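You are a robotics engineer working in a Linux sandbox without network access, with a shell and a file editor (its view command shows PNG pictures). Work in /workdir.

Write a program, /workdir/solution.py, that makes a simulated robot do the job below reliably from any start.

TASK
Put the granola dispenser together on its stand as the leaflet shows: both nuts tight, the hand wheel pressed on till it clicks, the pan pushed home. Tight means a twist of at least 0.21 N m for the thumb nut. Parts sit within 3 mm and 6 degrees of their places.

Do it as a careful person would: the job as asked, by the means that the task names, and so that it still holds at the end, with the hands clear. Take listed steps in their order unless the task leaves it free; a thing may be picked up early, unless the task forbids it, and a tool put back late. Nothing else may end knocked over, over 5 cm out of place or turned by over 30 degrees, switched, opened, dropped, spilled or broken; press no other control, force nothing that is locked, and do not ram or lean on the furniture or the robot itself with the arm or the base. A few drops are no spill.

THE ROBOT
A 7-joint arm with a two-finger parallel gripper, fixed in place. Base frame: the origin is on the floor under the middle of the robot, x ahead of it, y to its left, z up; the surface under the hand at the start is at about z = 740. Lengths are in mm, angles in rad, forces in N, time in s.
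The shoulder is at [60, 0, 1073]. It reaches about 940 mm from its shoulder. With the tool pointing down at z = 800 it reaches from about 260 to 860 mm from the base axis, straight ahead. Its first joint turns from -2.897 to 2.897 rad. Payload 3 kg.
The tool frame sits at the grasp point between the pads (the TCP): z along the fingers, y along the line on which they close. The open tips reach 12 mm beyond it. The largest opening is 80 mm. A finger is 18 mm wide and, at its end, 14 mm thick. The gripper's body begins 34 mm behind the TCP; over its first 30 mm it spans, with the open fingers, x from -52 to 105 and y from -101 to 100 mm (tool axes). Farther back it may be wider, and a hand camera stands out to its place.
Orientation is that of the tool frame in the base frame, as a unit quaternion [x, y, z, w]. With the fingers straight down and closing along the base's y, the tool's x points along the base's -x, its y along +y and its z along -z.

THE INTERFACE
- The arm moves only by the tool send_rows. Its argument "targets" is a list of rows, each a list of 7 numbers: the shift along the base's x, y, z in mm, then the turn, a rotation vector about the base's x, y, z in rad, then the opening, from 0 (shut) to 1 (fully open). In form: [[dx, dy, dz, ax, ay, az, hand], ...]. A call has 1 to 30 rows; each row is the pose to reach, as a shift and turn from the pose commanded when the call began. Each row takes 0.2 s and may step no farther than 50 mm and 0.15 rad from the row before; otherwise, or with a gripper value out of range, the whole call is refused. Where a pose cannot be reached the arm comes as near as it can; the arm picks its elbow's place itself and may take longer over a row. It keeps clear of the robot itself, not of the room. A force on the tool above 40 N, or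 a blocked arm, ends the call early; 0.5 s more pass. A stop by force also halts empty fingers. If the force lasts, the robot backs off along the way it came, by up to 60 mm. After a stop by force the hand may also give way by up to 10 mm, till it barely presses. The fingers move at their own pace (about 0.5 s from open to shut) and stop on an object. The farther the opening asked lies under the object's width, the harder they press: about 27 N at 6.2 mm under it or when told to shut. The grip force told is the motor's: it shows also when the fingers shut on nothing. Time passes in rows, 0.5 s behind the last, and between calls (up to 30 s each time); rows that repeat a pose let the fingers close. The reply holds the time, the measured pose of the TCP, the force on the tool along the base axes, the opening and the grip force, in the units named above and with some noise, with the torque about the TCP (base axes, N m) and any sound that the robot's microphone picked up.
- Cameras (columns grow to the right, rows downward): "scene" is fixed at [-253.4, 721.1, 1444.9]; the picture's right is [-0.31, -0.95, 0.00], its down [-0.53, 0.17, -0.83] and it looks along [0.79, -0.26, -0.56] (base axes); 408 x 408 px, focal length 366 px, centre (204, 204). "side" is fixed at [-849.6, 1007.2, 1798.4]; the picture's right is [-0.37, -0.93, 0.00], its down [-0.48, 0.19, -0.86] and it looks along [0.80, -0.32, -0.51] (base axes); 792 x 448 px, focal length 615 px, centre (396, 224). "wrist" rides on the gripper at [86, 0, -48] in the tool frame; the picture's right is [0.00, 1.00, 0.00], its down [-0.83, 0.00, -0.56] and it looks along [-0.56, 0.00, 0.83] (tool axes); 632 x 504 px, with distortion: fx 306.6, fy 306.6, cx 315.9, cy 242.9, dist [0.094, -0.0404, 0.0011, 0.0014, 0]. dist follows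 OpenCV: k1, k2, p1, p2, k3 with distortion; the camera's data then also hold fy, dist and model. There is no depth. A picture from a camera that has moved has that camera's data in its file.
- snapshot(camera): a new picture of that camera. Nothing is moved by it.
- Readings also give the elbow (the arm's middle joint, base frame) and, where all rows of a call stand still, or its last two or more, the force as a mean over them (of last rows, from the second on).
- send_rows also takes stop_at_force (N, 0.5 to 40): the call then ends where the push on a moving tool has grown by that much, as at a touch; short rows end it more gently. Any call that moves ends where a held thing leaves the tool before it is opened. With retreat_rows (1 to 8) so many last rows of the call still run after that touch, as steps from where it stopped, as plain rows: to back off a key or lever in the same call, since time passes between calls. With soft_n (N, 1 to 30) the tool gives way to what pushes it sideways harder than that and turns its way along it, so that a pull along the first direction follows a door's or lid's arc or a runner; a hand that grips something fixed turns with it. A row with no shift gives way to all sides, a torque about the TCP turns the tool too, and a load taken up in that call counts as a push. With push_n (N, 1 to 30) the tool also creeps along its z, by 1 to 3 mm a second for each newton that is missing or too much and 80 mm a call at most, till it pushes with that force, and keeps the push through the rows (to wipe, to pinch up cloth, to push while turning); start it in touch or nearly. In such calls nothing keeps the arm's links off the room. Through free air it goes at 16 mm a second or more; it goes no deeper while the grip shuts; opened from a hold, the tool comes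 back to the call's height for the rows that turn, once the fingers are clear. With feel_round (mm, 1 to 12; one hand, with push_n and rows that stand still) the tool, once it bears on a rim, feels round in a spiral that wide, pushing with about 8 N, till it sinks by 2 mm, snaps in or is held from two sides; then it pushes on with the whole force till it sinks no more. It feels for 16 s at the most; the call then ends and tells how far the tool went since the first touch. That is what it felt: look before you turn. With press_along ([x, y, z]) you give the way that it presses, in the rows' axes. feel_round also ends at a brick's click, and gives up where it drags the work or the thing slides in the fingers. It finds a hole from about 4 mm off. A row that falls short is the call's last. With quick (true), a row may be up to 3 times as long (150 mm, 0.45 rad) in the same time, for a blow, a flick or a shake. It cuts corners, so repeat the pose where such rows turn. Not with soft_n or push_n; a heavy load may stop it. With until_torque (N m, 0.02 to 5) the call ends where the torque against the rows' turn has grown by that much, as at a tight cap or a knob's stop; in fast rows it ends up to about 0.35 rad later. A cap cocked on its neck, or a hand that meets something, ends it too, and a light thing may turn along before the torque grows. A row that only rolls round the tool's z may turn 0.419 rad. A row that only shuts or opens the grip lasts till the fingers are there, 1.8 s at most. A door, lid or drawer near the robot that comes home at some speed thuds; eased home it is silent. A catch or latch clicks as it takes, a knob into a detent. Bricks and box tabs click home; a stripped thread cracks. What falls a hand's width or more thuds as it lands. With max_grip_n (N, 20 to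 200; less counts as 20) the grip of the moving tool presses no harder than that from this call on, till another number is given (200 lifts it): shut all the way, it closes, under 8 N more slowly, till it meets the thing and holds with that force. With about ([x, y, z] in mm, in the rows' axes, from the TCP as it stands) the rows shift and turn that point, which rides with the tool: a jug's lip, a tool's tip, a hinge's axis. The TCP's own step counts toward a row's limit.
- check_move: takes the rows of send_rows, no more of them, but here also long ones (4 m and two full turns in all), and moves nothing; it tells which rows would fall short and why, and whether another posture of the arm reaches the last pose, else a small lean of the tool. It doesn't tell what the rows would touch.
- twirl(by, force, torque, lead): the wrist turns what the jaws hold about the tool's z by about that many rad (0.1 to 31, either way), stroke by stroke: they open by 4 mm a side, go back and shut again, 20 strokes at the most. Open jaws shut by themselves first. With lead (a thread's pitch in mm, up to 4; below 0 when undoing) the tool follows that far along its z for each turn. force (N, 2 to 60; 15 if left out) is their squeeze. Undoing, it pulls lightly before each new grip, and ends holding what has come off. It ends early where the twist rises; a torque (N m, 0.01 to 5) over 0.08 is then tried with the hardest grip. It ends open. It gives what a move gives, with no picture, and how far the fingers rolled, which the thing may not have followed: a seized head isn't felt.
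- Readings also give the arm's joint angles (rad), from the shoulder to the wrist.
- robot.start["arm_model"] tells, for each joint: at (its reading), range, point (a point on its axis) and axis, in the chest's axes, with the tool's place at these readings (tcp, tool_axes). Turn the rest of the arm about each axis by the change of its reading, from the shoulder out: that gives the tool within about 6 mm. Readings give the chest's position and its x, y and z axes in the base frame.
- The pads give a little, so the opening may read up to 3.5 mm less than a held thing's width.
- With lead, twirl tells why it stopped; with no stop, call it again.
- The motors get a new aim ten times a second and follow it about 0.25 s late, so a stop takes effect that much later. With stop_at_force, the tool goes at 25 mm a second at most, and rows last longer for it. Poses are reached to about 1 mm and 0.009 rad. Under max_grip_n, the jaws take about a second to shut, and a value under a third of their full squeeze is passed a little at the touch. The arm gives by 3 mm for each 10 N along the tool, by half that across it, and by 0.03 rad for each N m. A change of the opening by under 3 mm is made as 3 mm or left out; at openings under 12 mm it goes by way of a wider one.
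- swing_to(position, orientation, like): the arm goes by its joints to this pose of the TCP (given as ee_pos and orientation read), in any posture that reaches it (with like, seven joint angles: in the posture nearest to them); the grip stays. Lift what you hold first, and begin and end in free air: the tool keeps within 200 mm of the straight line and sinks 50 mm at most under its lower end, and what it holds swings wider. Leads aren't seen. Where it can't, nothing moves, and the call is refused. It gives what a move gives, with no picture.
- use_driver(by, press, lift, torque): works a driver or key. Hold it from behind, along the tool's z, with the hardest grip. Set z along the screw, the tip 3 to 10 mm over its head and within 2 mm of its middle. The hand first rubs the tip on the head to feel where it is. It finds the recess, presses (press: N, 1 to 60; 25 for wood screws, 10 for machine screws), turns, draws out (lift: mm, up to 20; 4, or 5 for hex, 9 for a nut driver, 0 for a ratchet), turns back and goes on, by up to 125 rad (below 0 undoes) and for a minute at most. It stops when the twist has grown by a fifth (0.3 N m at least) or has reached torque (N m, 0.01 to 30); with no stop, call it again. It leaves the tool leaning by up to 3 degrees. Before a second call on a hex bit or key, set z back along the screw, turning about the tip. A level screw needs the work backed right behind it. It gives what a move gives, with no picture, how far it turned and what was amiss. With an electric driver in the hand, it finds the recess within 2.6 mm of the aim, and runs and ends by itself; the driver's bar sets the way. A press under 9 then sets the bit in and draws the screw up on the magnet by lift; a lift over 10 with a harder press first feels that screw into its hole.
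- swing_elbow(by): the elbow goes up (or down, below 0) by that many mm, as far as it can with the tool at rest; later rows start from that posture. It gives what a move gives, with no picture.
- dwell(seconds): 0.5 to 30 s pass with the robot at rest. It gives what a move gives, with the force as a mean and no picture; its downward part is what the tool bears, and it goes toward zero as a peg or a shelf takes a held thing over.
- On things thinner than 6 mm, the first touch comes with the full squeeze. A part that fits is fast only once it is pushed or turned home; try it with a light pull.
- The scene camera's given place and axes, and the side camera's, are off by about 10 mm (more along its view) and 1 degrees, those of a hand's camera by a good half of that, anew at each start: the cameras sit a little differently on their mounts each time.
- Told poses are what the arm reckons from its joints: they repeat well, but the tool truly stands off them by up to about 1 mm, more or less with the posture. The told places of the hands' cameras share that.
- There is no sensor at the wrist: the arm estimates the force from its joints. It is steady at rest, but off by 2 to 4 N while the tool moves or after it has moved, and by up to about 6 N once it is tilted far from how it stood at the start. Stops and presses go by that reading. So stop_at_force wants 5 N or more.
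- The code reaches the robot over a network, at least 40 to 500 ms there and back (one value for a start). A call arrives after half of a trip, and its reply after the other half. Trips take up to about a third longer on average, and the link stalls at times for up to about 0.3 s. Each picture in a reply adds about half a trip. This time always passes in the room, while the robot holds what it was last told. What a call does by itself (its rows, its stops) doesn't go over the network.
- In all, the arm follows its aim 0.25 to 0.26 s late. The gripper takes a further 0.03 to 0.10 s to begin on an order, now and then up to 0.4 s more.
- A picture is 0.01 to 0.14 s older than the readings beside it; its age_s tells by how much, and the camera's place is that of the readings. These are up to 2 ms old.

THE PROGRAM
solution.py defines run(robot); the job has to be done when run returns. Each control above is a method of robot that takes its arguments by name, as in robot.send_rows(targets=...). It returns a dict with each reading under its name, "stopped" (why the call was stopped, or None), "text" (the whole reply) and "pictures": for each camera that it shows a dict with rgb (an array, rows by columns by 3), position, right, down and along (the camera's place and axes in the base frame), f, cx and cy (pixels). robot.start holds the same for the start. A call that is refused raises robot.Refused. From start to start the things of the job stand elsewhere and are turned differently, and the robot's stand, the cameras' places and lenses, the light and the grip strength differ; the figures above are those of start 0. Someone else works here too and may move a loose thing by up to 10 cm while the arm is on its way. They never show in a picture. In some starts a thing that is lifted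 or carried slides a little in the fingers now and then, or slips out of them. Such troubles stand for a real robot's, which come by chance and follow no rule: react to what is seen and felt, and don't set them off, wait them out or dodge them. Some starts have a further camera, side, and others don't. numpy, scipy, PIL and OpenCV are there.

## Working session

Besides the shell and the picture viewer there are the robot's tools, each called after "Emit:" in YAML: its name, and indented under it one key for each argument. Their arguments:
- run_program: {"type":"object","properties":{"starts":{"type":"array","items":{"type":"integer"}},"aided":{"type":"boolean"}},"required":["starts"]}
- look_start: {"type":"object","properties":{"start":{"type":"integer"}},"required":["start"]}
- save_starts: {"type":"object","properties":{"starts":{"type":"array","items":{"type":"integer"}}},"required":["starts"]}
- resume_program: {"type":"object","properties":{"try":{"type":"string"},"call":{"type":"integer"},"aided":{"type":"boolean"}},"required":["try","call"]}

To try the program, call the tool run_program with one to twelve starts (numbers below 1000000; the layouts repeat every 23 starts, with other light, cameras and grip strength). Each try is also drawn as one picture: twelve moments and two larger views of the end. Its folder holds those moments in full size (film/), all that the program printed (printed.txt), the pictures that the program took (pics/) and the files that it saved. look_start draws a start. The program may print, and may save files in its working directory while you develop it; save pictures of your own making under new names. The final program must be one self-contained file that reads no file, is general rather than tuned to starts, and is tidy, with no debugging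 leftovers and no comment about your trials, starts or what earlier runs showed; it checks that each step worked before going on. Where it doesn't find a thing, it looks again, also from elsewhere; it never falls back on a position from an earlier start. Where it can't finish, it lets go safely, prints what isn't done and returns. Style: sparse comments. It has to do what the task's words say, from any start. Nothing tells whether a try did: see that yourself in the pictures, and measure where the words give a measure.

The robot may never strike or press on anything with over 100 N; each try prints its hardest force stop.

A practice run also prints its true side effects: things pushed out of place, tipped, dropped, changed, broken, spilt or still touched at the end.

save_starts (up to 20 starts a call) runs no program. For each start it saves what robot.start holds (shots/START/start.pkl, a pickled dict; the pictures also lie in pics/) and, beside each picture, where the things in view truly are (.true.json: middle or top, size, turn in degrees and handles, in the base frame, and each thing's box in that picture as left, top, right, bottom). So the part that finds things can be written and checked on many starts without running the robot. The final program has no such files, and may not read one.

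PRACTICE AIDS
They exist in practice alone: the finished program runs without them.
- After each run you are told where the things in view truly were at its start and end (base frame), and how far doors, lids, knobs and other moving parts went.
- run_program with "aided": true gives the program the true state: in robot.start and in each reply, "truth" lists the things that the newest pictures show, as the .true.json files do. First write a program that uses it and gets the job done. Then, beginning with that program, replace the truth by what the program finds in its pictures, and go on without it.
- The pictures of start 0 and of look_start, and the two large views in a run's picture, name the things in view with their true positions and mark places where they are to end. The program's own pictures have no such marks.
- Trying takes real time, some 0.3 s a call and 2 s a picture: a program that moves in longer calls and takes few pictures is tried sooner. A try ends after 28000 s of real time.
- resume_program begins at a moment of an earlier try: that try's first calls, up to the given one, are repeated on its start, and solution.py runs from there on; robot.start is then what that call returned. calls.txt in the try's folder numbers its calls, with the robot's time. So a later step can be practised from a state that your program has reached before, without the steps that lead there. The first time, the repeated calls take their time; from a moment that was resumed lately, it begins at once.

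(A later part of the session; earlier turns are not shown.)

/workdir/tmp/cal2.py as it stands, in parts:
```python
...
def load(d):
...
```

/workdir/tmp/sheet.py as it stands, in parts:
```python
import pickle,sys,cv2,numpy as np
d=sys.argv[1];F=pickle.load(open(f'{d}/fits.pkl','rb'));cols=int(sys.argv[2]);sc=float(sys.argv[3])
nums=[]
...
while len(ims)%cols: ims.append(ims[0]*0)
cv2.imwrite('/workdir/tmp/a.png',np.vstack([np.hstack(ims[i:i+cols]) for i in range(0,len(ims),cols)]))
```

```bash
cd /workdir; d=runs/015_start0; sed -n '/#85 /,/#109 /p' $d/log.txt | sed -E "s/np.float64//g" | cut -c1-130; sed -n '/STATE hopper/,/sight ->/p' $d/log.txt | cut -c1-170 | grep -v "send_3 "; sed -n '/STATE lid/,$p' $d/log.txt | cut -c1-150 | grep -v "send_3 " | head -24
```

```text
  #85 twirl {'by': 1.5, 'force': 20, 'torque': 0.24, 'lead': 1.25} t412 p[594.5, 445.2, 923.2] F[-0.4, 0.9, -0.7] T[0.01, -0.01, 0
TRUE [([595.0, 445.0, 915.0], 103.0)] None
  #87 send_7  t414 p[594.8, 443.7, 923.3] F[-0.3, 0.7, -0.4] T[0.0, -0.01, 0.06] o36.5 g0.0 
  #88 send_3  t415 p[594.8, 443.6, 923.2] F[0.0, 1.0, 0.1] T[-0.05, -0.03, 0.05] o36.5 g0.1 
  #89 send_3  t416 p[594.9, 443.5, 923.2] F[-0.5, 1.5, -0.5] T[-0.04, -0.04, 0.07] o36.5 g0.1 
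  #90 send_3  t417 p[595.2, 443.2, 923.1] F[-0.3, 2.5, -0.3] T[-0.11, 0.12, -0.03] o36.5 g0.0 
  #91 send_3  t418 p[594.7, 443.7, 923.4] F[0.5, 1.2, -1.0] T[-0.04, 0.1, -0.01] o36.5 g0.1 
  #92 send_3  t419 p[594.7, 443.7, 923.2] F[0.1, 1.2, -0.5] T[-0.04, 0.0, -0.03] o36.5 g0.0 
  #93 send_3  t420 p[595.1, 443.3, 923.3] F[-1.2, 1.7, -0.7] T[-0.18, -0.12, 0.04] o36.5 g0.0 
  #94 send_3  t422 p[594.7, 443.5, 923.4] F[0.5, 1.1, -2.0] T[-0.09, 0.12, 0.1] o36.5 g0.0 
  #95 send_3  t423 p[594.6, 443.6, 923.4] F[-0.3, 0.6, -1.3] T[0.02, -0.06, -0.03] o36.5 g0.2 
  #96 send_3  t424 p[594.6, 443.7, 923.9] F[0.2, 0.3, -1.2] T[0.09, 0.13, -0.03] o36.5 g0.1 
  #97 send_6  t426 p[594.3, 444.4, 923.7] F[-0.5, 1.2, -0.7] T[-0.02, -0.14, -0.05] o36.5 g0.0 
  #98 send_3  t427 p[594.3, 444.9, 923.7] F[-1.2, 3.7, -0.8] T[0.0, -0.29, -0.2] o27.2 g27.3 
  #99 send_3  t428 p[593.7, 444.9, 923.4] F[-0.6, 3.8, 0.2] T[-0.15, 0.11, 0.53] o27.2 g27.0 
  #100 send_3  t429 p[593.5, 445.1, 923.4] F[0.2, 4.7, -0.7] T[-0.16, 0.04, 0.35] o27.8 g27.1 
  #101 send_3  t430 p[594.2, 444.8, 923.4] F[0.7, 4.7, -1.1] T[0.07, 0.02, 0.26] o28.2 g27.2 
  #102 send_3  t432 p[594.9, 444.4, 923.6] F[0.2, 4.6, -0.4] T[0.18, -0.04, -0.12] o28.2 g26.7 
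  #103 send_3  t433 p[595.1, 444.1, 923.7] F[1.6, 6.0, -0.4] T[0.0, -0.19, -0.06] o27.2 g26.3 
  #104 send_3  t434 p[594.6, 444.5, 923.7] F[0.3, 2.3, 0.2] T[-0.06, -0.06, 0.28] o27.8 g27.2 
  #105 send_3  t435 p[594.8, 444.1, 923.6] F[0.6, 1.4, -1.6] T[-0.07, 0.22, 0.16] o28.2 g27.4 
  #106 send_3  t436 p[594.5, 444.4, 923.6] F[0.1, 1.6, -0.6] T[-0.09, 0.0, 0.16] o28.2 g26.7 
TRUE [([595.0, 445.0, 915.0], 97.0)]
  #108 send_6  t438 p[593.9, 444.6, 924.1] F[-0.8, 1.2, -1.2] T[-0.04, -0.12, 0.03] o36.2 g0.1 
  #109 twirl {'by': 1.0, 'force': 20, 'torque': 0.15, 'lead': 1.25} t449 p[594.3, 444.9, 924.3] F[-0.4, -0.3, -0.4] T[0.2, -0.02, 
STATE hopper call 292
pick lid
grasp lid lid
  #294 send_16  t881 p[861.2, 154.5, 825.0] F[-1.4, 0.6, 0.5] T[0.07, -0.19, 0.05] o37.8 g0.1 
    fit41 lid q0.75 d 1.5 0.7 0.6 / -0.0 -0.1 -0.0
  #297 send_6 {'stop_at_force': 8} t884 p[874.6, 158.7, 798.5] F[-0.3, 0.1, 0.8] T[0.09, -0.08, 0.21] o37.8 g0.1 
  #298 send_12 {'stop_at_force': 7} t887 p[886.8, 162.5, 771.5] F[-0.5, 0.3, 0.3] T[0.19, -0.05, 0.15] o37.8 g0.1 
grasp -> (True, 't25/a0 w21.8')
  #300 send_4  t890 p[886.7, 162.4, 785.1] F[-0.3, -0.3, -1.2] T[0.12, -0.07, 0.06] o21.4 g27.7 
  #301 send_6  t892 p[886.6, 162.0, 830.7] F[-0.2, 0.8, -0.8] T[0.03, 0.02, 0.17] o21.4 g27.2 
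  #302 send_23  t893 p[898.3, 164.3, 909.4] F[-0.3, 1.0, 0.9] T[0.13, 0.01, 0.05] o0.0 g21.5 stopped in row 4: the held thing left the tool
relocate lid
  #303 send_8  t895 p[762.8, 143.7, 1051.4] F[-1.1, 1.1, -1.5] T[-0.05, -0.02, 0.02] o0.0 g21.0 
    seek lid 0.97 886.1 166.8 739.8 / -0.0 0.0 0.0
pick lid
grasp lid lid
  #306 send_9  t901 p[861.0, 160.4, 825.0] F[0.2, -0.4, 0.4] T[0.26, 0.03, 0.1] o38.1 g0.0 
    fit42 lid q0.75 d 1.8 0.9 0.2 / 0.0 -0.1 -0.0
  #309 send_6 {'stop_at_force': 8} t904 p[875.6, 164.3, 797.7] F[-0.1, -0.2, 1.0] T[0.19, 0.01, 0.19] o38.1 g0.1 
  #310 send_12 {'stop_at_force': 7} t907 p[888.4, 167.7, 770.6] F[-1.0, 0.1, -0.1] T[0.12, -0.13, 0.06] o38.1 g0.1 
grasp -> (True, 't25/a0 w21.8')
  #312 send_4  t910 p[887.5, 167.8, 785.4] F[-1.3, 0.6, -1.1] T[0.08, -0.15, -0.06] o21.4 g27.6 
  #313 send_6  t912 p[887.8, 167.5, 830.8] F[0.7, 0.5, -0.3] T[0.06, 0.02, 0.04] o0.0 g21.2 stopped in row 6: the held thing left the tool
pick RAISED Slipped('it slipped out of the fingers')
relocate lid
  #314 send_9  t914 p[760.6, 147.7, 1050.8] F[-1.4, 1.4, -2.1] T[-0.08, -0.05, 0.03] o0.0 g21.0 
    seek lid 0.96 888.4 162.2 739.8 / -0.0 0.0 0.0
pick lid
grasp lid lid
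  #317 send_9  t919 p[863.6, 155.8, 825.4] F[0.2, 0.4, 0.1] T[0.06, -0.1, 0.14] o38.1 g0.1 
    fit43 lid q0.75 d 1.0 0.5 -0.1 / -0.0 -0.1 -0.0
  #320 send_6 {'stop_at_force': 8} t922 p[877.1, 159.3, 798.0] F[-1.3, 1.8, 0.7] T[-0.09, -0.14, 0.0] o38.1 g0.0 
  #321 send_13 {'stop_at_force': 7} t926 p[889.6, 162.7, 770.5] F[-0.2, 1.4, 0.7] T[-0.09, -0.11, 0.21] o38.1 g0.1 
grasp -> (True, 't25/a0 w21.8')
  #323 send_4  t928 p[889.4, 162.7, 784.2] F[-0.2, -1.3, -1.3] T[0.35, 0.03, 0.09] o21.4 g26.8 
  #324 send_6  t930 p[890.0, 162.6, 829.8] F[-0.6, 0.2, -2.7] T[0.23, -0.26, 0.13] o21.4 g27.5 
  #325 send_23  t936 p[640.5, 398.6, 1102.7] F[1.3, -1.5, -0.4] T[0.31, 0.16, 0.16] o21.4 g27.3 
sight
    fit44 lid q0.78 d 0.0 -0.2 0.9 / -0.1 -0.4 0.0
    fit45 asm q0.43 d -0.1 0.3 0.4 / 0.0 0.0 -0.0
sight -> in hand 0.0 -0.2 0.9 / -0.1 -0.4 0.0 stand 639.3 399.0 741.1 / -0.0 0.2 -45.1
STATE lid call 335
pick pan
choose_draw pan
choose_draw -> (np.float64(6.4), 't20/a0 w22')
grasp pan pan
  #337 send_18  t960 p[498.9, 670.4, 813.7] F[-2.1, 0.0, 0.1] T[0.16, -0.2, -0.01] o38.4 g0.0 
    fit50 pan q0.79 d 0.8 -0.3 0.3 / -0.0 0.0 -0.5
  #340 send_5 {'stop_at_force': 8} t963 p[504.7, 679.3, 787.2] F[-1.5, 1.2, -0.5] T[0.09, -0.14, 0.0] o38.4 g0.0 
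  #341 send_13 {'stop_at_force': 7} t967 p[511.7, 686.9, 757.9] F[-0.1, 0.1, 0.1] T[0.22, -0.03, 0.15] o38.4 g0.0 
grasp -> (True, 't20/a0 w22')
  #343 send_9  t970 p[476.5, 625.8, 758.7] F[0.4, 0.9, 1.4] T[-0.07, 0.04, 0.2] o22.7 g27.0 
  #345 send_6  t973 p[464.2, 609.5, 815.0] F[-1.3, 1.4, -1.0] T[0.03, -0.17, -0.05] o37.8 g0.0 
grasp pan pan
  #347 send_16  t979 p[497.0, 609.7, 813.6] F[-1.7, 0.4, -1.9] T[0.09, -0.02, -0.02] o41.6 g0.2 
  #348 swing  t981 p[496.9, 609.7, 814.0] F[-0.9, 2.0, -1.9] T[-0.01, -0.04, 0.08] o41.6 g0.1 
    fit51 pan q0.75 d -0.5 0.5 -1.3 / -0.0 0.1 0.1
  #351 send_5 {'stop_at_force': 8} t984 p[488.1, 616.6, 784.1] F[-1.0, 0.3, -1.3] T[0.0, -0.15, 0.11] o41.6 g0.0 
  #352 send_12 {'stop_at_force': 7} t986 p[479.9, 622.2, 755.3] F[-0.4, 1.8, -2.3] T[0.03, 0.06, 0.08] o41.6 g0.0 
grasp -> (True, 't20/a0 w26')
  #354 send_4  t989 p[479.8, 622.5, 769.6] F[-2.2, 0.8, -4.3] T[0.13, -0.01, -0.01] o27.8 g26.9 
  #355 send_6  t991 p[480.1, 621.7, 814.1] F[-1.7, 0.8, -3.3] T[0.13, -0.2, 0.08] o27.8 g26.9 
Traceback (most recent call last):
  File "solution.py", line 1566, in run
    attempt(j,'pan',j.slide_in)
```

```bash
cd /workdir; d=runs/015_start0; grep -E "fit[0-9]+ (wheel|collar|hopper|lid|pan)" $d/log.txt | cut -c1-70 | tr '\n' ';' | sed 's/  */ /g'; python3 - <<'E'
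import pickle,cv2,numpy as np
d='/workdir/runs/015_start0';F=pickle.load(open(f'{d}/fits.pkl','rb'))
want=[]
for n in ('wheel','collar','hopper','lid'):
    I=[i for i,f in enumerate(F) if f[0]==n];want+=[I[-2],I[-1]]
ims=[]
for i in want:
    f=F[i];im=pickle.load(open(f'{d}/v{f[1]:03d}.pkl','rb'))['rgb'][...,::-1];uv=f[5]
    lo=np.maximum(uv.min(0)-12,0).astype(int);hi=(uv.max(0)+12).astype(int);sc=min(440/(hi-lo)[0],440/(hi-lo)[1])
    im=cv2.resize((255*(im[lo[1]:hi[1],lo[0]:hi[0]]/255.)**.7).astype(np.uint8),None,fx=sc,fy=sc,interpolation=cv2.INTER_CUBIC)
    for u in ((uv-lo+.5)*sc).astype(int): cv2.rectangle(im,tuple(map(int,u)),(int(u[0]+1),int(u[1])),(255,0,255),-1)
    o=np.zeros((442,442,3),np.uint8);o[:im.shape[0],:im.shape[1]]=im[::-1,::-1];cv2.putText(o,f'{i} {f[0]} {f[4]:.2f}',(4,436),0,.5,(0,255,255),1);ims.append(o)
cv2.imwrite('/workdir/tmp/a.png',np.vstack([np.hstack(ims[:4]),np.hstack(ims[4:])]))
E
```

```text
 fit18 wheel q0.67 d 1.6 0.3 -0.3 / 0.0 0.0 0.0; fit19 wheel q0.47 d -0.6 -0.1 1.4 / -0.7 -0.6 -0.0; fit21 wheel q0.53 d 2.1 -0.6 1.3 / -0.1 -10.1 -0.1; fit24 wheel q0.53 d -0.7 -0.2 -0.5 / -0.6 -1.4 0.0; fit25 collar q0.61 d -0.2 -0.1 0.9 / 0.0 -0.0 -0.0; fit26 collar q0.57 d 0.4 0.8 0.8 / 0.0 -0.1 -0.0; fit27 collar q0.72 d -1.0 -0.2 0.3 / -0.1 0.3 0.0; fit29 collar q0.77 d 0.1 -0.0 -0.0 / 0.0 -0.0 0.0; fit32 collar q0.76 d -1.7 -0.2 2.6 / -0.0 0.4 -0.0; fit34 hopper q0.72 d -0.2 -0.1 0.1 / -0.0 0.1 0.0; fit35 hopper q0.72 d -1.7 -0.7 -10.9 / 0.1 1.1 -0.0; fit37 hopper q0.68 d -1.2 -0.1 0.3 / -0.0 0.3 -0.0; fit40 hopper q0.59 d 0.8 0.9 0.5 / 0.1 0.6 -0.0; fit41 lid q0.75 d 1.5 0.7 0.6 / -0.0 -0.1 -0.0; fit42 lid q0.75 d 1.8 0.9 0.2 / 0.0 -0.1 -0.0; fit43 lid q0.75 d 1.0 0.5 -0.1 / -0.0 -0.1 -0.0; fit44 lid q0.78 d 0.0 -0.2 0.9 / -0.1 -0.4 0.0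; fit46 lid q0.80 d -0.0 0.1 0.0 / -0.0 0.0 0.0; fit49 lid q0.63 d 1.0 -0.2 1.2 / -0.1 -2.0 -0.0; fit50 pan q0.79 d 0.8 -0.3 0.3 / -0.0 0.0 -0.5; fit51 pan q0.75 d -0.5 0.5 -1.3 / -0.0 0.1 0.1;
```

View /workdir/tmp/a.png

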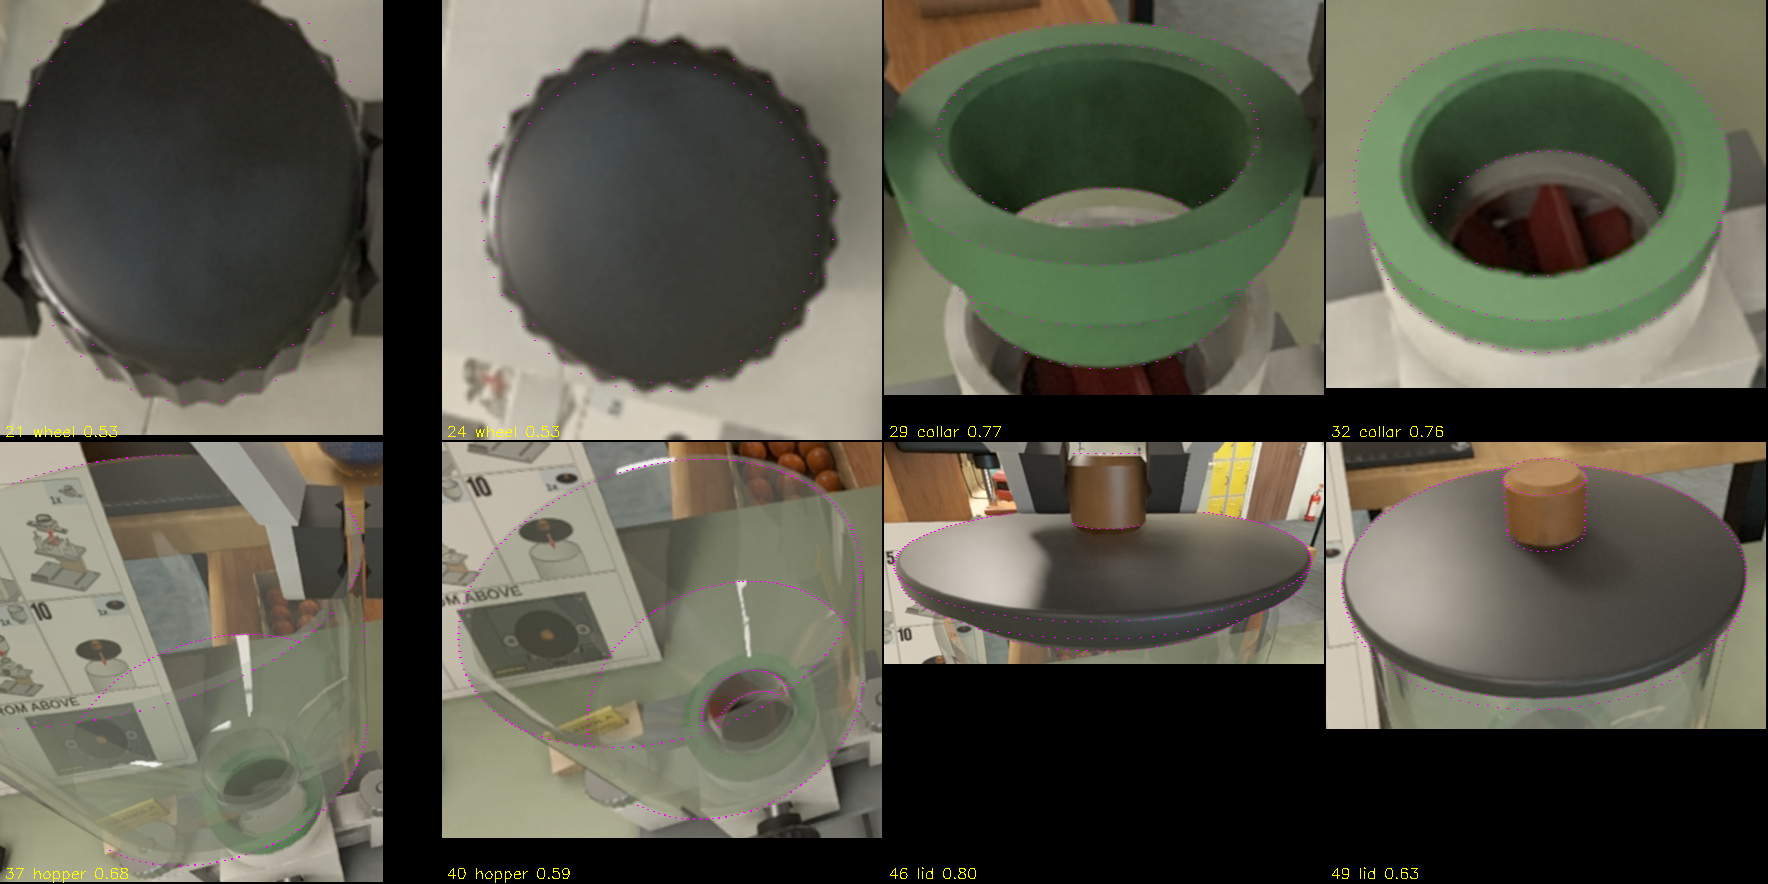

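```bash
cd /workdir; ls; ls src tmp | head -120; wc -l src/*.py; cat src/a_head.py src/b_solid.py src/c_parts.py
```

```text
pics
runs
shots
solution.py
src
start0
tmp
src:
a_head.py
b_solid.py
c_parts.py
d_view.py
e_fit.py
e_seek.py
f_arm.py
g_move.py
h_cell.py
i_grips.py
j_plan.py
k_hand.py
l_job.py

tmp:
a.png
b.png
c1.py
c2.py
c3.py
c4.py
c5.py
c6.py
c7.py
c8.py
cal.pkl
cal2.py
col.pkl
dev.py
g1.py
g2.py
g3.py
ih.py
lib0.py
m1.py
m2.py
m_scene.png
m_side.png
m_wrist.png
measure.py
models_p.py
mont.py
n1.py
off.py
run1.py
run_fine.py
run_survey.py
sheet.py
show.py
state.json
t1.py
tab.py
tri.py
v1.py
worlds.pkl
   68 src/a_head.py
  182 src/b_solid.py
   93 src/c_parts.py
   84 src/d_view.py
   56 src/e_fit.py
  189 src/e_seek.py
  138 src/f_arm.py
   92 src/g_move.py
  168 src/h_cell.py
   68 src/i_grips.py
   73 src/j_plan.py
  176 src/k_hand.py
   88 src/l_job.py
 1475 total
"""Assembles the granola dispenser in the order of its leaflet. Lengths are in mm."""
from copy import copy
from functools import cached_property
from itertools import product

import cv2
import numpy as np
from scipy import ndimage
from scipy.spatial import ConvexHull
from scipy.spatial.transform import Rotation

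TABLE = 740.0
X, Y, Z = np.eye(3)


# ---------------------------------------------------------------- frames

def unit(v):
    v = np.asarray(v, float)
    return v / np.maximum(np.linalg.norm(v, axis=-1, keepdims=True), 1e-12)


def shift(x=0.0, y=0.0, z=0.0):
    T = np.eye(4)
    T[:3, 3] = x, y, z
    return T


def turn(vector):
    T = np.eye(4)
    T[:3, :3] = cv2.Rodrigues(np.asarray(vector, float))[0]
    return T


def nudge(six):
    return shift(*six[:3]) @ turn(six[3:6])


def level(x, y, z, yaw):
    return shift(x, y, z) @ turn(Z * yaw)


def inv(T):
    I = np.eye(4)
    I[:3, :3] = T[:3, :3].T
    I[:3, 3] = -T[:3, :3].T @ T[:3, 3]
    return I


def apply(T, points):
    return np.asarray(points, float) @ T[:3, :3].T + T[:3, 3]


def rotvec(T):
    return Rotation.from_matrix(T[:3, :3]).as_rotvec()


def yaw_of(T):
    return np.arctan2(T[1, 0], T[0, 0])


def wrap(angle):
    return (angle + np.pi) % (2 * np.pi) - np.pi


def gap(A, B):
    """Distance and angle between two poses."""
    return np.linalg.norm(A[:3, 3] - B[:3, 3]), np.linalg.norm(rotvec(inv(A) @ B))


# ---------------------------------------------------------------- solids

def line_points(a, b, step):
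    n = max(1, int(np.linalg.norm(b - a) / step + 0.37))
    points = a + (np.arange(n)[:, None] + 0.5) / n * (b - a)
    return points, np.tile(unit(b - a), (n, 1))


def circle_points(r, z, step):
    n = max(12, int(2 * np.pi * r / step))
    a = np.arange(n) * 2 * np.pi / n
    return np.c_[r * np.cos(a), r * np.sin(a), np.full(n, z)], np.c_[-np.sin(a), np.cos(a), np.zeros(n)]


class Box:
    drawn = False

    def __init__(self, xs, ys, zs, colour, frame=np.eye(4)):
        self.lo, self.hi = np.sort(np.array([xs, ys, zs], float)).T
        self.colour, self.frame, self.lines = colour, frame, {}

    def edges(self, eye, step):
        if step not in self.lines:
            self.lines[step] = []
            for k in range(3):
                for u in (self.lo, self.hi):
                    for v in (self.lo, self.hi):
                        a = self.lo.copy()
                        a[k - 1], a[k - 2] = u[k - 1], v[k - 2]
                        b = a.copy()
                        b[k] = self.hi[k]
                        self.lines[step].append(line_points(a, b, step))
        return self.lines[step]

    def cast(self, eye, rays):
        rays = np.where(np.abs(rays) < 1e-9, 1e-9, rays)
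        a, b = (self.lo - eye) / rays, (self.hi - eye) / rays
        near = np.minimum(a, b)
        t = near.max(1)
        t[(t > np.maximum(a, b).min(1)) | (t < 0)] = np.inf
        return t, np.eye(3)[near.argmax(1)]

    def distance(self, points):
        out = np.maximum(self.lo - points, points - self.hi)
        return np.linalg.norm(np.maximum(out, 0), axis=1) + np.minimum(out.max(1), 0)


class Lathe:
    """A profile of (radius, z) turned about z."""
    drawn = False

    def __init__(self, profile, colour, frame=np.eye(4)):
        self.profile, self.colour, self.frame = np.array(profile, float), colour, frame
        self.lo = np.array([-1, -1, 0]) * self.profile[:, 0].max() + Z * self.profile[:, 1].min()
        self.hi = np.array([1, 1, 0]) * self.profile[:, 0].max() + Z * self.profile[:, 1].max()

    def segments(self):
        return zip(self.profile[:-1], self.profile[1:])

    def edges(self, eye, step):
        found = [circle_points(r, z, step) for r, z in self.profile if r > 0]
        for (r0, z0), (r1, z1) in self.segments():
            if abs(z1 - z0) > 2:
                c = (r0 + (r1 - r0) / (z1 - z0) * (eye[2] - z0)) / max(np.hypot(*eye[:2]), 1e-6)
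                for side in (-1, 1) if abs(c) < 1 else ():
                    a = np.arctan2(eye[1], eye[0]) + side * np.arccos(c)
                    out = np.array([np.cos(a), np.sin(a), 0])
                    found.append(line_points(out * r0 + Z * z0, out * r1 + Z * z1, step))
        return found

    def cast(self, eye, rays):
        best, normal = np.full(len(rays), np.inf), np.zeros((len(rays), 3))
        with np.errstate(all='ignore'):
            for (r0, z0), (r1, z1) in self.segments():
                if abs(z1 - z0) < 0.1:
                    roots = [(z0 - eye[2]) / rays[:, 2]]
                else:
                    slope = (r1 - r0) / (z1 - z0)
                    r = r0 + slope * (eye[2] - z0)
                    a = rays[:, 0] ** 2 + rays[:, 1] ** 2 - (slope * rays[:, 2]) ** 2
                    b = rays[:, :2] @ eye[:2] - r * slope * rays[:, 2]
                    root = np.sqrt(b * b - a * (eye[:2] @ eye[:2] - r * r))
                    roots = [(-b - root) / a, (-b + root) / a]
                for t in roots:
                    p = eye + t[:, None] * rays
                    r = np.hypot(p[:, 0], p[:, 1])
                    if len(roots) == 1:
                        hit = (r - r0) * (r - r1) <= 0
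                    else:
                        hit = (p[:, 2] - z0) * (p[:, 2] - z1) <= 0
                    hit &= (t > 0) & (t < best)
                    best[hit] = t[hit]
                    normal[hit] = unit(np.c_[p[hit, :2] / r[hit, None] * (z1 - z0), np.full(hit.sum(), r0 - r1)])
        return best, normal

    def distance(self, points):
        p = np.c_[np.hypot(points[:, 0], points[:, 1]), points[:, 2]]
        best, inside = np.full(len(p), np.inf), np.zeros(len(p), bool)
        for a, b in self.segments():
            t = np.clip((p - a) @ (b - a) / ((b - a) @ (b - a)), 0, 1)
            best = np.minimum(best, np.linalg.norm(p - a - t[:, None] * (b - a), axis=1))
            if a[1] != b[1]:
                r = a[0] + (p[:, 1] - a[1]) * (b[0] - a[0]) / (b[1] - a[1])
                inside ^= ((a[1] > p[:, 1]) != (b[1] > p[:, 1])) & (p[:, 0] < r)
        return np.where(inside, -best, best)


class Hole:
    """The rim of a bore: an edge that hides nothing."""
    drawn = True

    def __init__(self, x, y, z, r):
        self.r, self.frame = r, shift(x, y, z)

    def edges(self, eye, step):
        return [circle_points(self.r, 0, step)]


def rod(r, z0, z1, colour, frame=np.eye(4)):
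    return Lathe([(0, z0), (r, z0), (r, z1), (0, z1)], colour, frame)


def walls(xs, ys, zs, thick, colour):
    return [Box((xs[0], xs[0] + thick), ys, zs, colour), Box((xs[1] - thick, xs[1]), ys, zs, colour),
            Box(xs, (ys[0], ys[0] + thick), zs, colour), Box(xs, (ys[1] - thick, ys[1]), zs, colour)]


def moved(solids, T):
    copies = [copy(solid) for solid in solids]
    for solid in copies:
        solid.frame = T @ solid.frame
    return copies


def cast(things, eye, rays):
    """Depth, normal and colour where the rays first meet one of the (solids, pose) pairs."""
    depth, normal = np.full(len(rays), np.inf), np.zeros((len(rays), 3))
    colour = np.full(len(rays), 'table', dtype='U8')
    for solids, T in things:
        for solid in solids:
            if solid.drawn:
                continue
            F = T @ solid.frame
            to_middle = apply(F, (solid.lo + solid.hi) / 2) - eye
            near = np.flatnonzero(to_middle @ to_middle - (rays @ to_middle) ** 2
                                  < np.sum((solid.hi - solid.lo) ** 2) / 4 + 1)
            if len(near):
                t, n = solid.cast(apply(inv(F), eye), rays[near] @ F[:3, :3])
                hit = t < depth[near]
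                depth[near[hit]], normal[near[hit]], colour[near[hit]] = t[hit], n[hit] @ F[:3, :3].T, solid.colour
    return depth, normal, colour


def edge_points(solids, eye, step):
    points, tangents, drawn = [], [], []
    for solid in solids:
        for p, t in solid.edges(apply(inv(solid.frame), eye), step):
            points.append(apply(solid.frame, p))
            tangents.append(t @ solid.frame[:3, :3].T)
            drawn.append(np.full(len(p), solid.drawn))
    return np.vstack(points), np.vstack(tangents), np.concatenate(drawn)


def visible_edges(solids, eye, step, others=()):
    """Points and tangents of the edges seen from the eye; all in the frame of the solids."""
    points, tangents, drawn = edge_points(solids, eye, step)
    own, n = [(solids, np.eye(4))], len(points)
    reach = np.linalg.norm(points - eye, axis=1)
    across = unit(np.cross(tangents, points - eye))
    rays = unit(np.vstack([points, points + 0.3 * across, points - 0.3 * across]) - eye)
    depth, normal, _ = cast(own, eye, rays)
    depth, normal = np.minimum(depth, 1e5).reshape(3, n), normal.reshape(3, n, 3)
    sharp = (np.abs(depth[1] - depth[2]) > 3) | (np.abs(np.sum(normal[1] * normal[2], 1)) < 0.85)
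    keep = (depth[0] > reach - 1) & (depth[1:].min(0) > reach - 7) & (sharp | drawn)
    keep &= np.abs(np.sum(tangents * rays[:n], 1)) < 0.97
    keep = np.flatnonzero(keep)
    for side in (-1.5, 1.5) if others else ():
        hidden = cast(others, eye, unit(points[keep] + side * across[keep] - eye))[0] < reach[keep] - 2
        keep = keep[~hidden]
    return points[keep], tangents[keep]


# ---------------------------------------------------------------- the parts
# Each frame lies under the part's middle; the stand's x points to its right, its y to its back.

BASE_TOP, SHELF_TOP, STUD_X, STUD_TOP = 7.5, 114.4, 64.0, 183.0
SLOT_X, SLOT_Y, SLOT_TOP, COLUMN_Y = -89.0, -62.0, 23.5, 54.0
PADDLE_AXIS, SHAFT_END = 21.0, 52.0


def both(a):
    return -a, a


def stand_solids():
    solids = [Box((-123.6, 94.3), (-75.3, 77.3), (0, BASE_TOP), 'grey'),
              Box(both(79.9), (-32.5, 71.7), (104.7, SHELF_TOP), 'grey'), Hole(0, 0, SHELF_TOP, 19.8),
              Box(both(44.6), (COLUMN_Y, 71.5), (BASE_TOP, 104.7), 'orange')]
    solids += walls((SLOT_X - 29.7, SLOT_X + 29.7), (SLOT_Y - 6.3, SLOT_Y + 6.3), (BASE_TOP, SLOT_TOP), 3.85, 'black')
    for k in (-1, 1):
        solids += [rod(3.9, SHELF_TOP, STUD_TOP, 'steel', shift(k * STUD_X)),
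                   Box((k * 46, k * 50.8), (-49.1, COLUMN_Y), (BASE_TOP, 13.9), 'black')]
    return solids


def housing_solids():
    solids = []
    for k in (-1, 1):
        wall = (k * 25.6, k * 29)
        solids += [Box((k * 26.1, k * 29.4), both(29), (0, 44), 'white'), Box(both(29.4), wall, (0, 30.2), 'white'),
                   Box((6.8, 29.4), wall, (0, 44), 'white'), Box((-6.8, -29.4), wall, (0, 44), 'white'),
                   Box((k * 53.8, k * 74.4), both(10.3), (0, 44), 'white'), Hole(k * STUD_X, 0, 44, 4.8),
                   Box((k * 29.4, k * 53.8), both(4), (0, 19), 'white')]
    return solids


def cover_solids():
    solids = [Box(both(29.3), both(29), (0, 23.1), 'white'), Hole(0, 0, 23.1, 18.7),
              Lathe([(28.8, 23.1), (28.8, 40), (24.4, 40), (24.4, 23.1), (28.8, 23.1)], 'white')]
    for k in (-1, 1):
        solids += [Box((k * 29.3, k * 74.8), both(9.9), (0, 7.6), 'white'), Hole(k * STUD_X, 0, 7.6, 4.8)]
    return solids


def paddle_solids():
    axis = shift(z=PADDLE_AXIS) @ turn(X * np.pi / 2)
    return [rod(6, -31, SHAFT_END, 'steel', axis), rod(8.7, -23.7, 23.7, 'red', axis)] + [
        Box(both(23.2), both(1.3), both(23.7), 'red', axis @ turn(Z * k * np.pi / 3)) for k in range(3)]


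def tube(profile, colour):
    return [Lathe(profile + profile[:1], colour)]


SOLIDS = {
    'stand': stand_solids(),
    'leaflet': [Box(both(210), (0, 3), (0, 297), 'white', turn(X * -0.5))],
    'spout': tube([(15.8, 0), (18.5, 0), (18.5, 26.8), (24, 26.8), (24, 40), (21.3, 40), (15.8, 26.8)], 'steel'),
    'housing': housing_solids(),
    'paddle': paddle_solids(),
    'cover': cover_solids(),
    'nut': tube([(4.2, 0), (8, 0), (8, 4.5), (14.2, 4.5), (14.2, 14), (13.3, 15), (4.2, 15)], 'steel'),
    'wheel': [Lathe([(0, 0), (10.9, 0), (10.9, 9.5), (18.3, 9.5), (18.3, 21), (16.4, 23.5), (0, 25.5)], 'black')],
    'collar': tube([(21, 0), (22.5, 0), (22.5, 13.8), (28, 13.8), (28, 23), (21, 23)], 'green'),
    'hopper': [Lathe([(19.4, 0), (19.4, 21.3), (52, 47.8), (52, 111.8), (51.9, 111.8), (51.9, 47.9),
                      (19.3, 21.4), (19.3, 0), (19.4, 0)], 'clear'), Hole(0, 0, 111.8, 52)],
    'drainer': [Box(both(42), both(42), (0, 22.2), 'wood')],
    'lid': [Lathe([(0, 0), (46.3, 0), (46.3, 7.6), (54, 7.6), (54, 10.8), (10.9, 15.4), (0, 15.4)], 'black'),
            rod(10.9, 15.4, 32, 'orange')],
    'tag': [Box(both(25), both(1.8), (0, 40), 'yellow')],
    'block': [Box(both(35), both(18), (0, 13.2), 'wood')],
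    'pan': walls(both(45), both(50), (0, 13), 2.5, 'steel') + [
        Box(both(45), both(50), (0, 2), 'steel'), Box(both(13), (-69.6, -50), (2.2, 14.5), 'black')],
}

ROUND = ('spout', 'nut', 'wheel', 'collar', 'hopper', 'lid')
REPEATS = {'housing': 2, 'cover': 2, 'block': 2, 'drainer': 4}

# The tag and the hopper wait in wooden blocks, this far above the table.
HOLDERS = {'tag': 'block', 'hopper': 'drainer'}
PERCH = {'tag': 4.0, 'hopper': 3.0}
SOUGHT = {holder: SOLIDS[holder] + moved(SOLIDS[part], shift(z=PERCH[part])) for part, holder in HOLDERS.items()}


def finger_solids(opening):
    """The fingers in the tool's frame, a little oversize."""
    solids = []
    for k in (-1, 1):
        at = shift(y=k * opening / 2)
        solids += [Box(both(9.5), (0, k * 15), (-6, 12), 'hand', at),
                   Box(both(11), (k * 4, k * 16), (-44, 0), 'hand', at @ shift(z=-3) @ turn(X * k * 0.36)),
                   Box(both(11), (0, k * 27), (-45, -28), 'hand', at)]
    return solids
```

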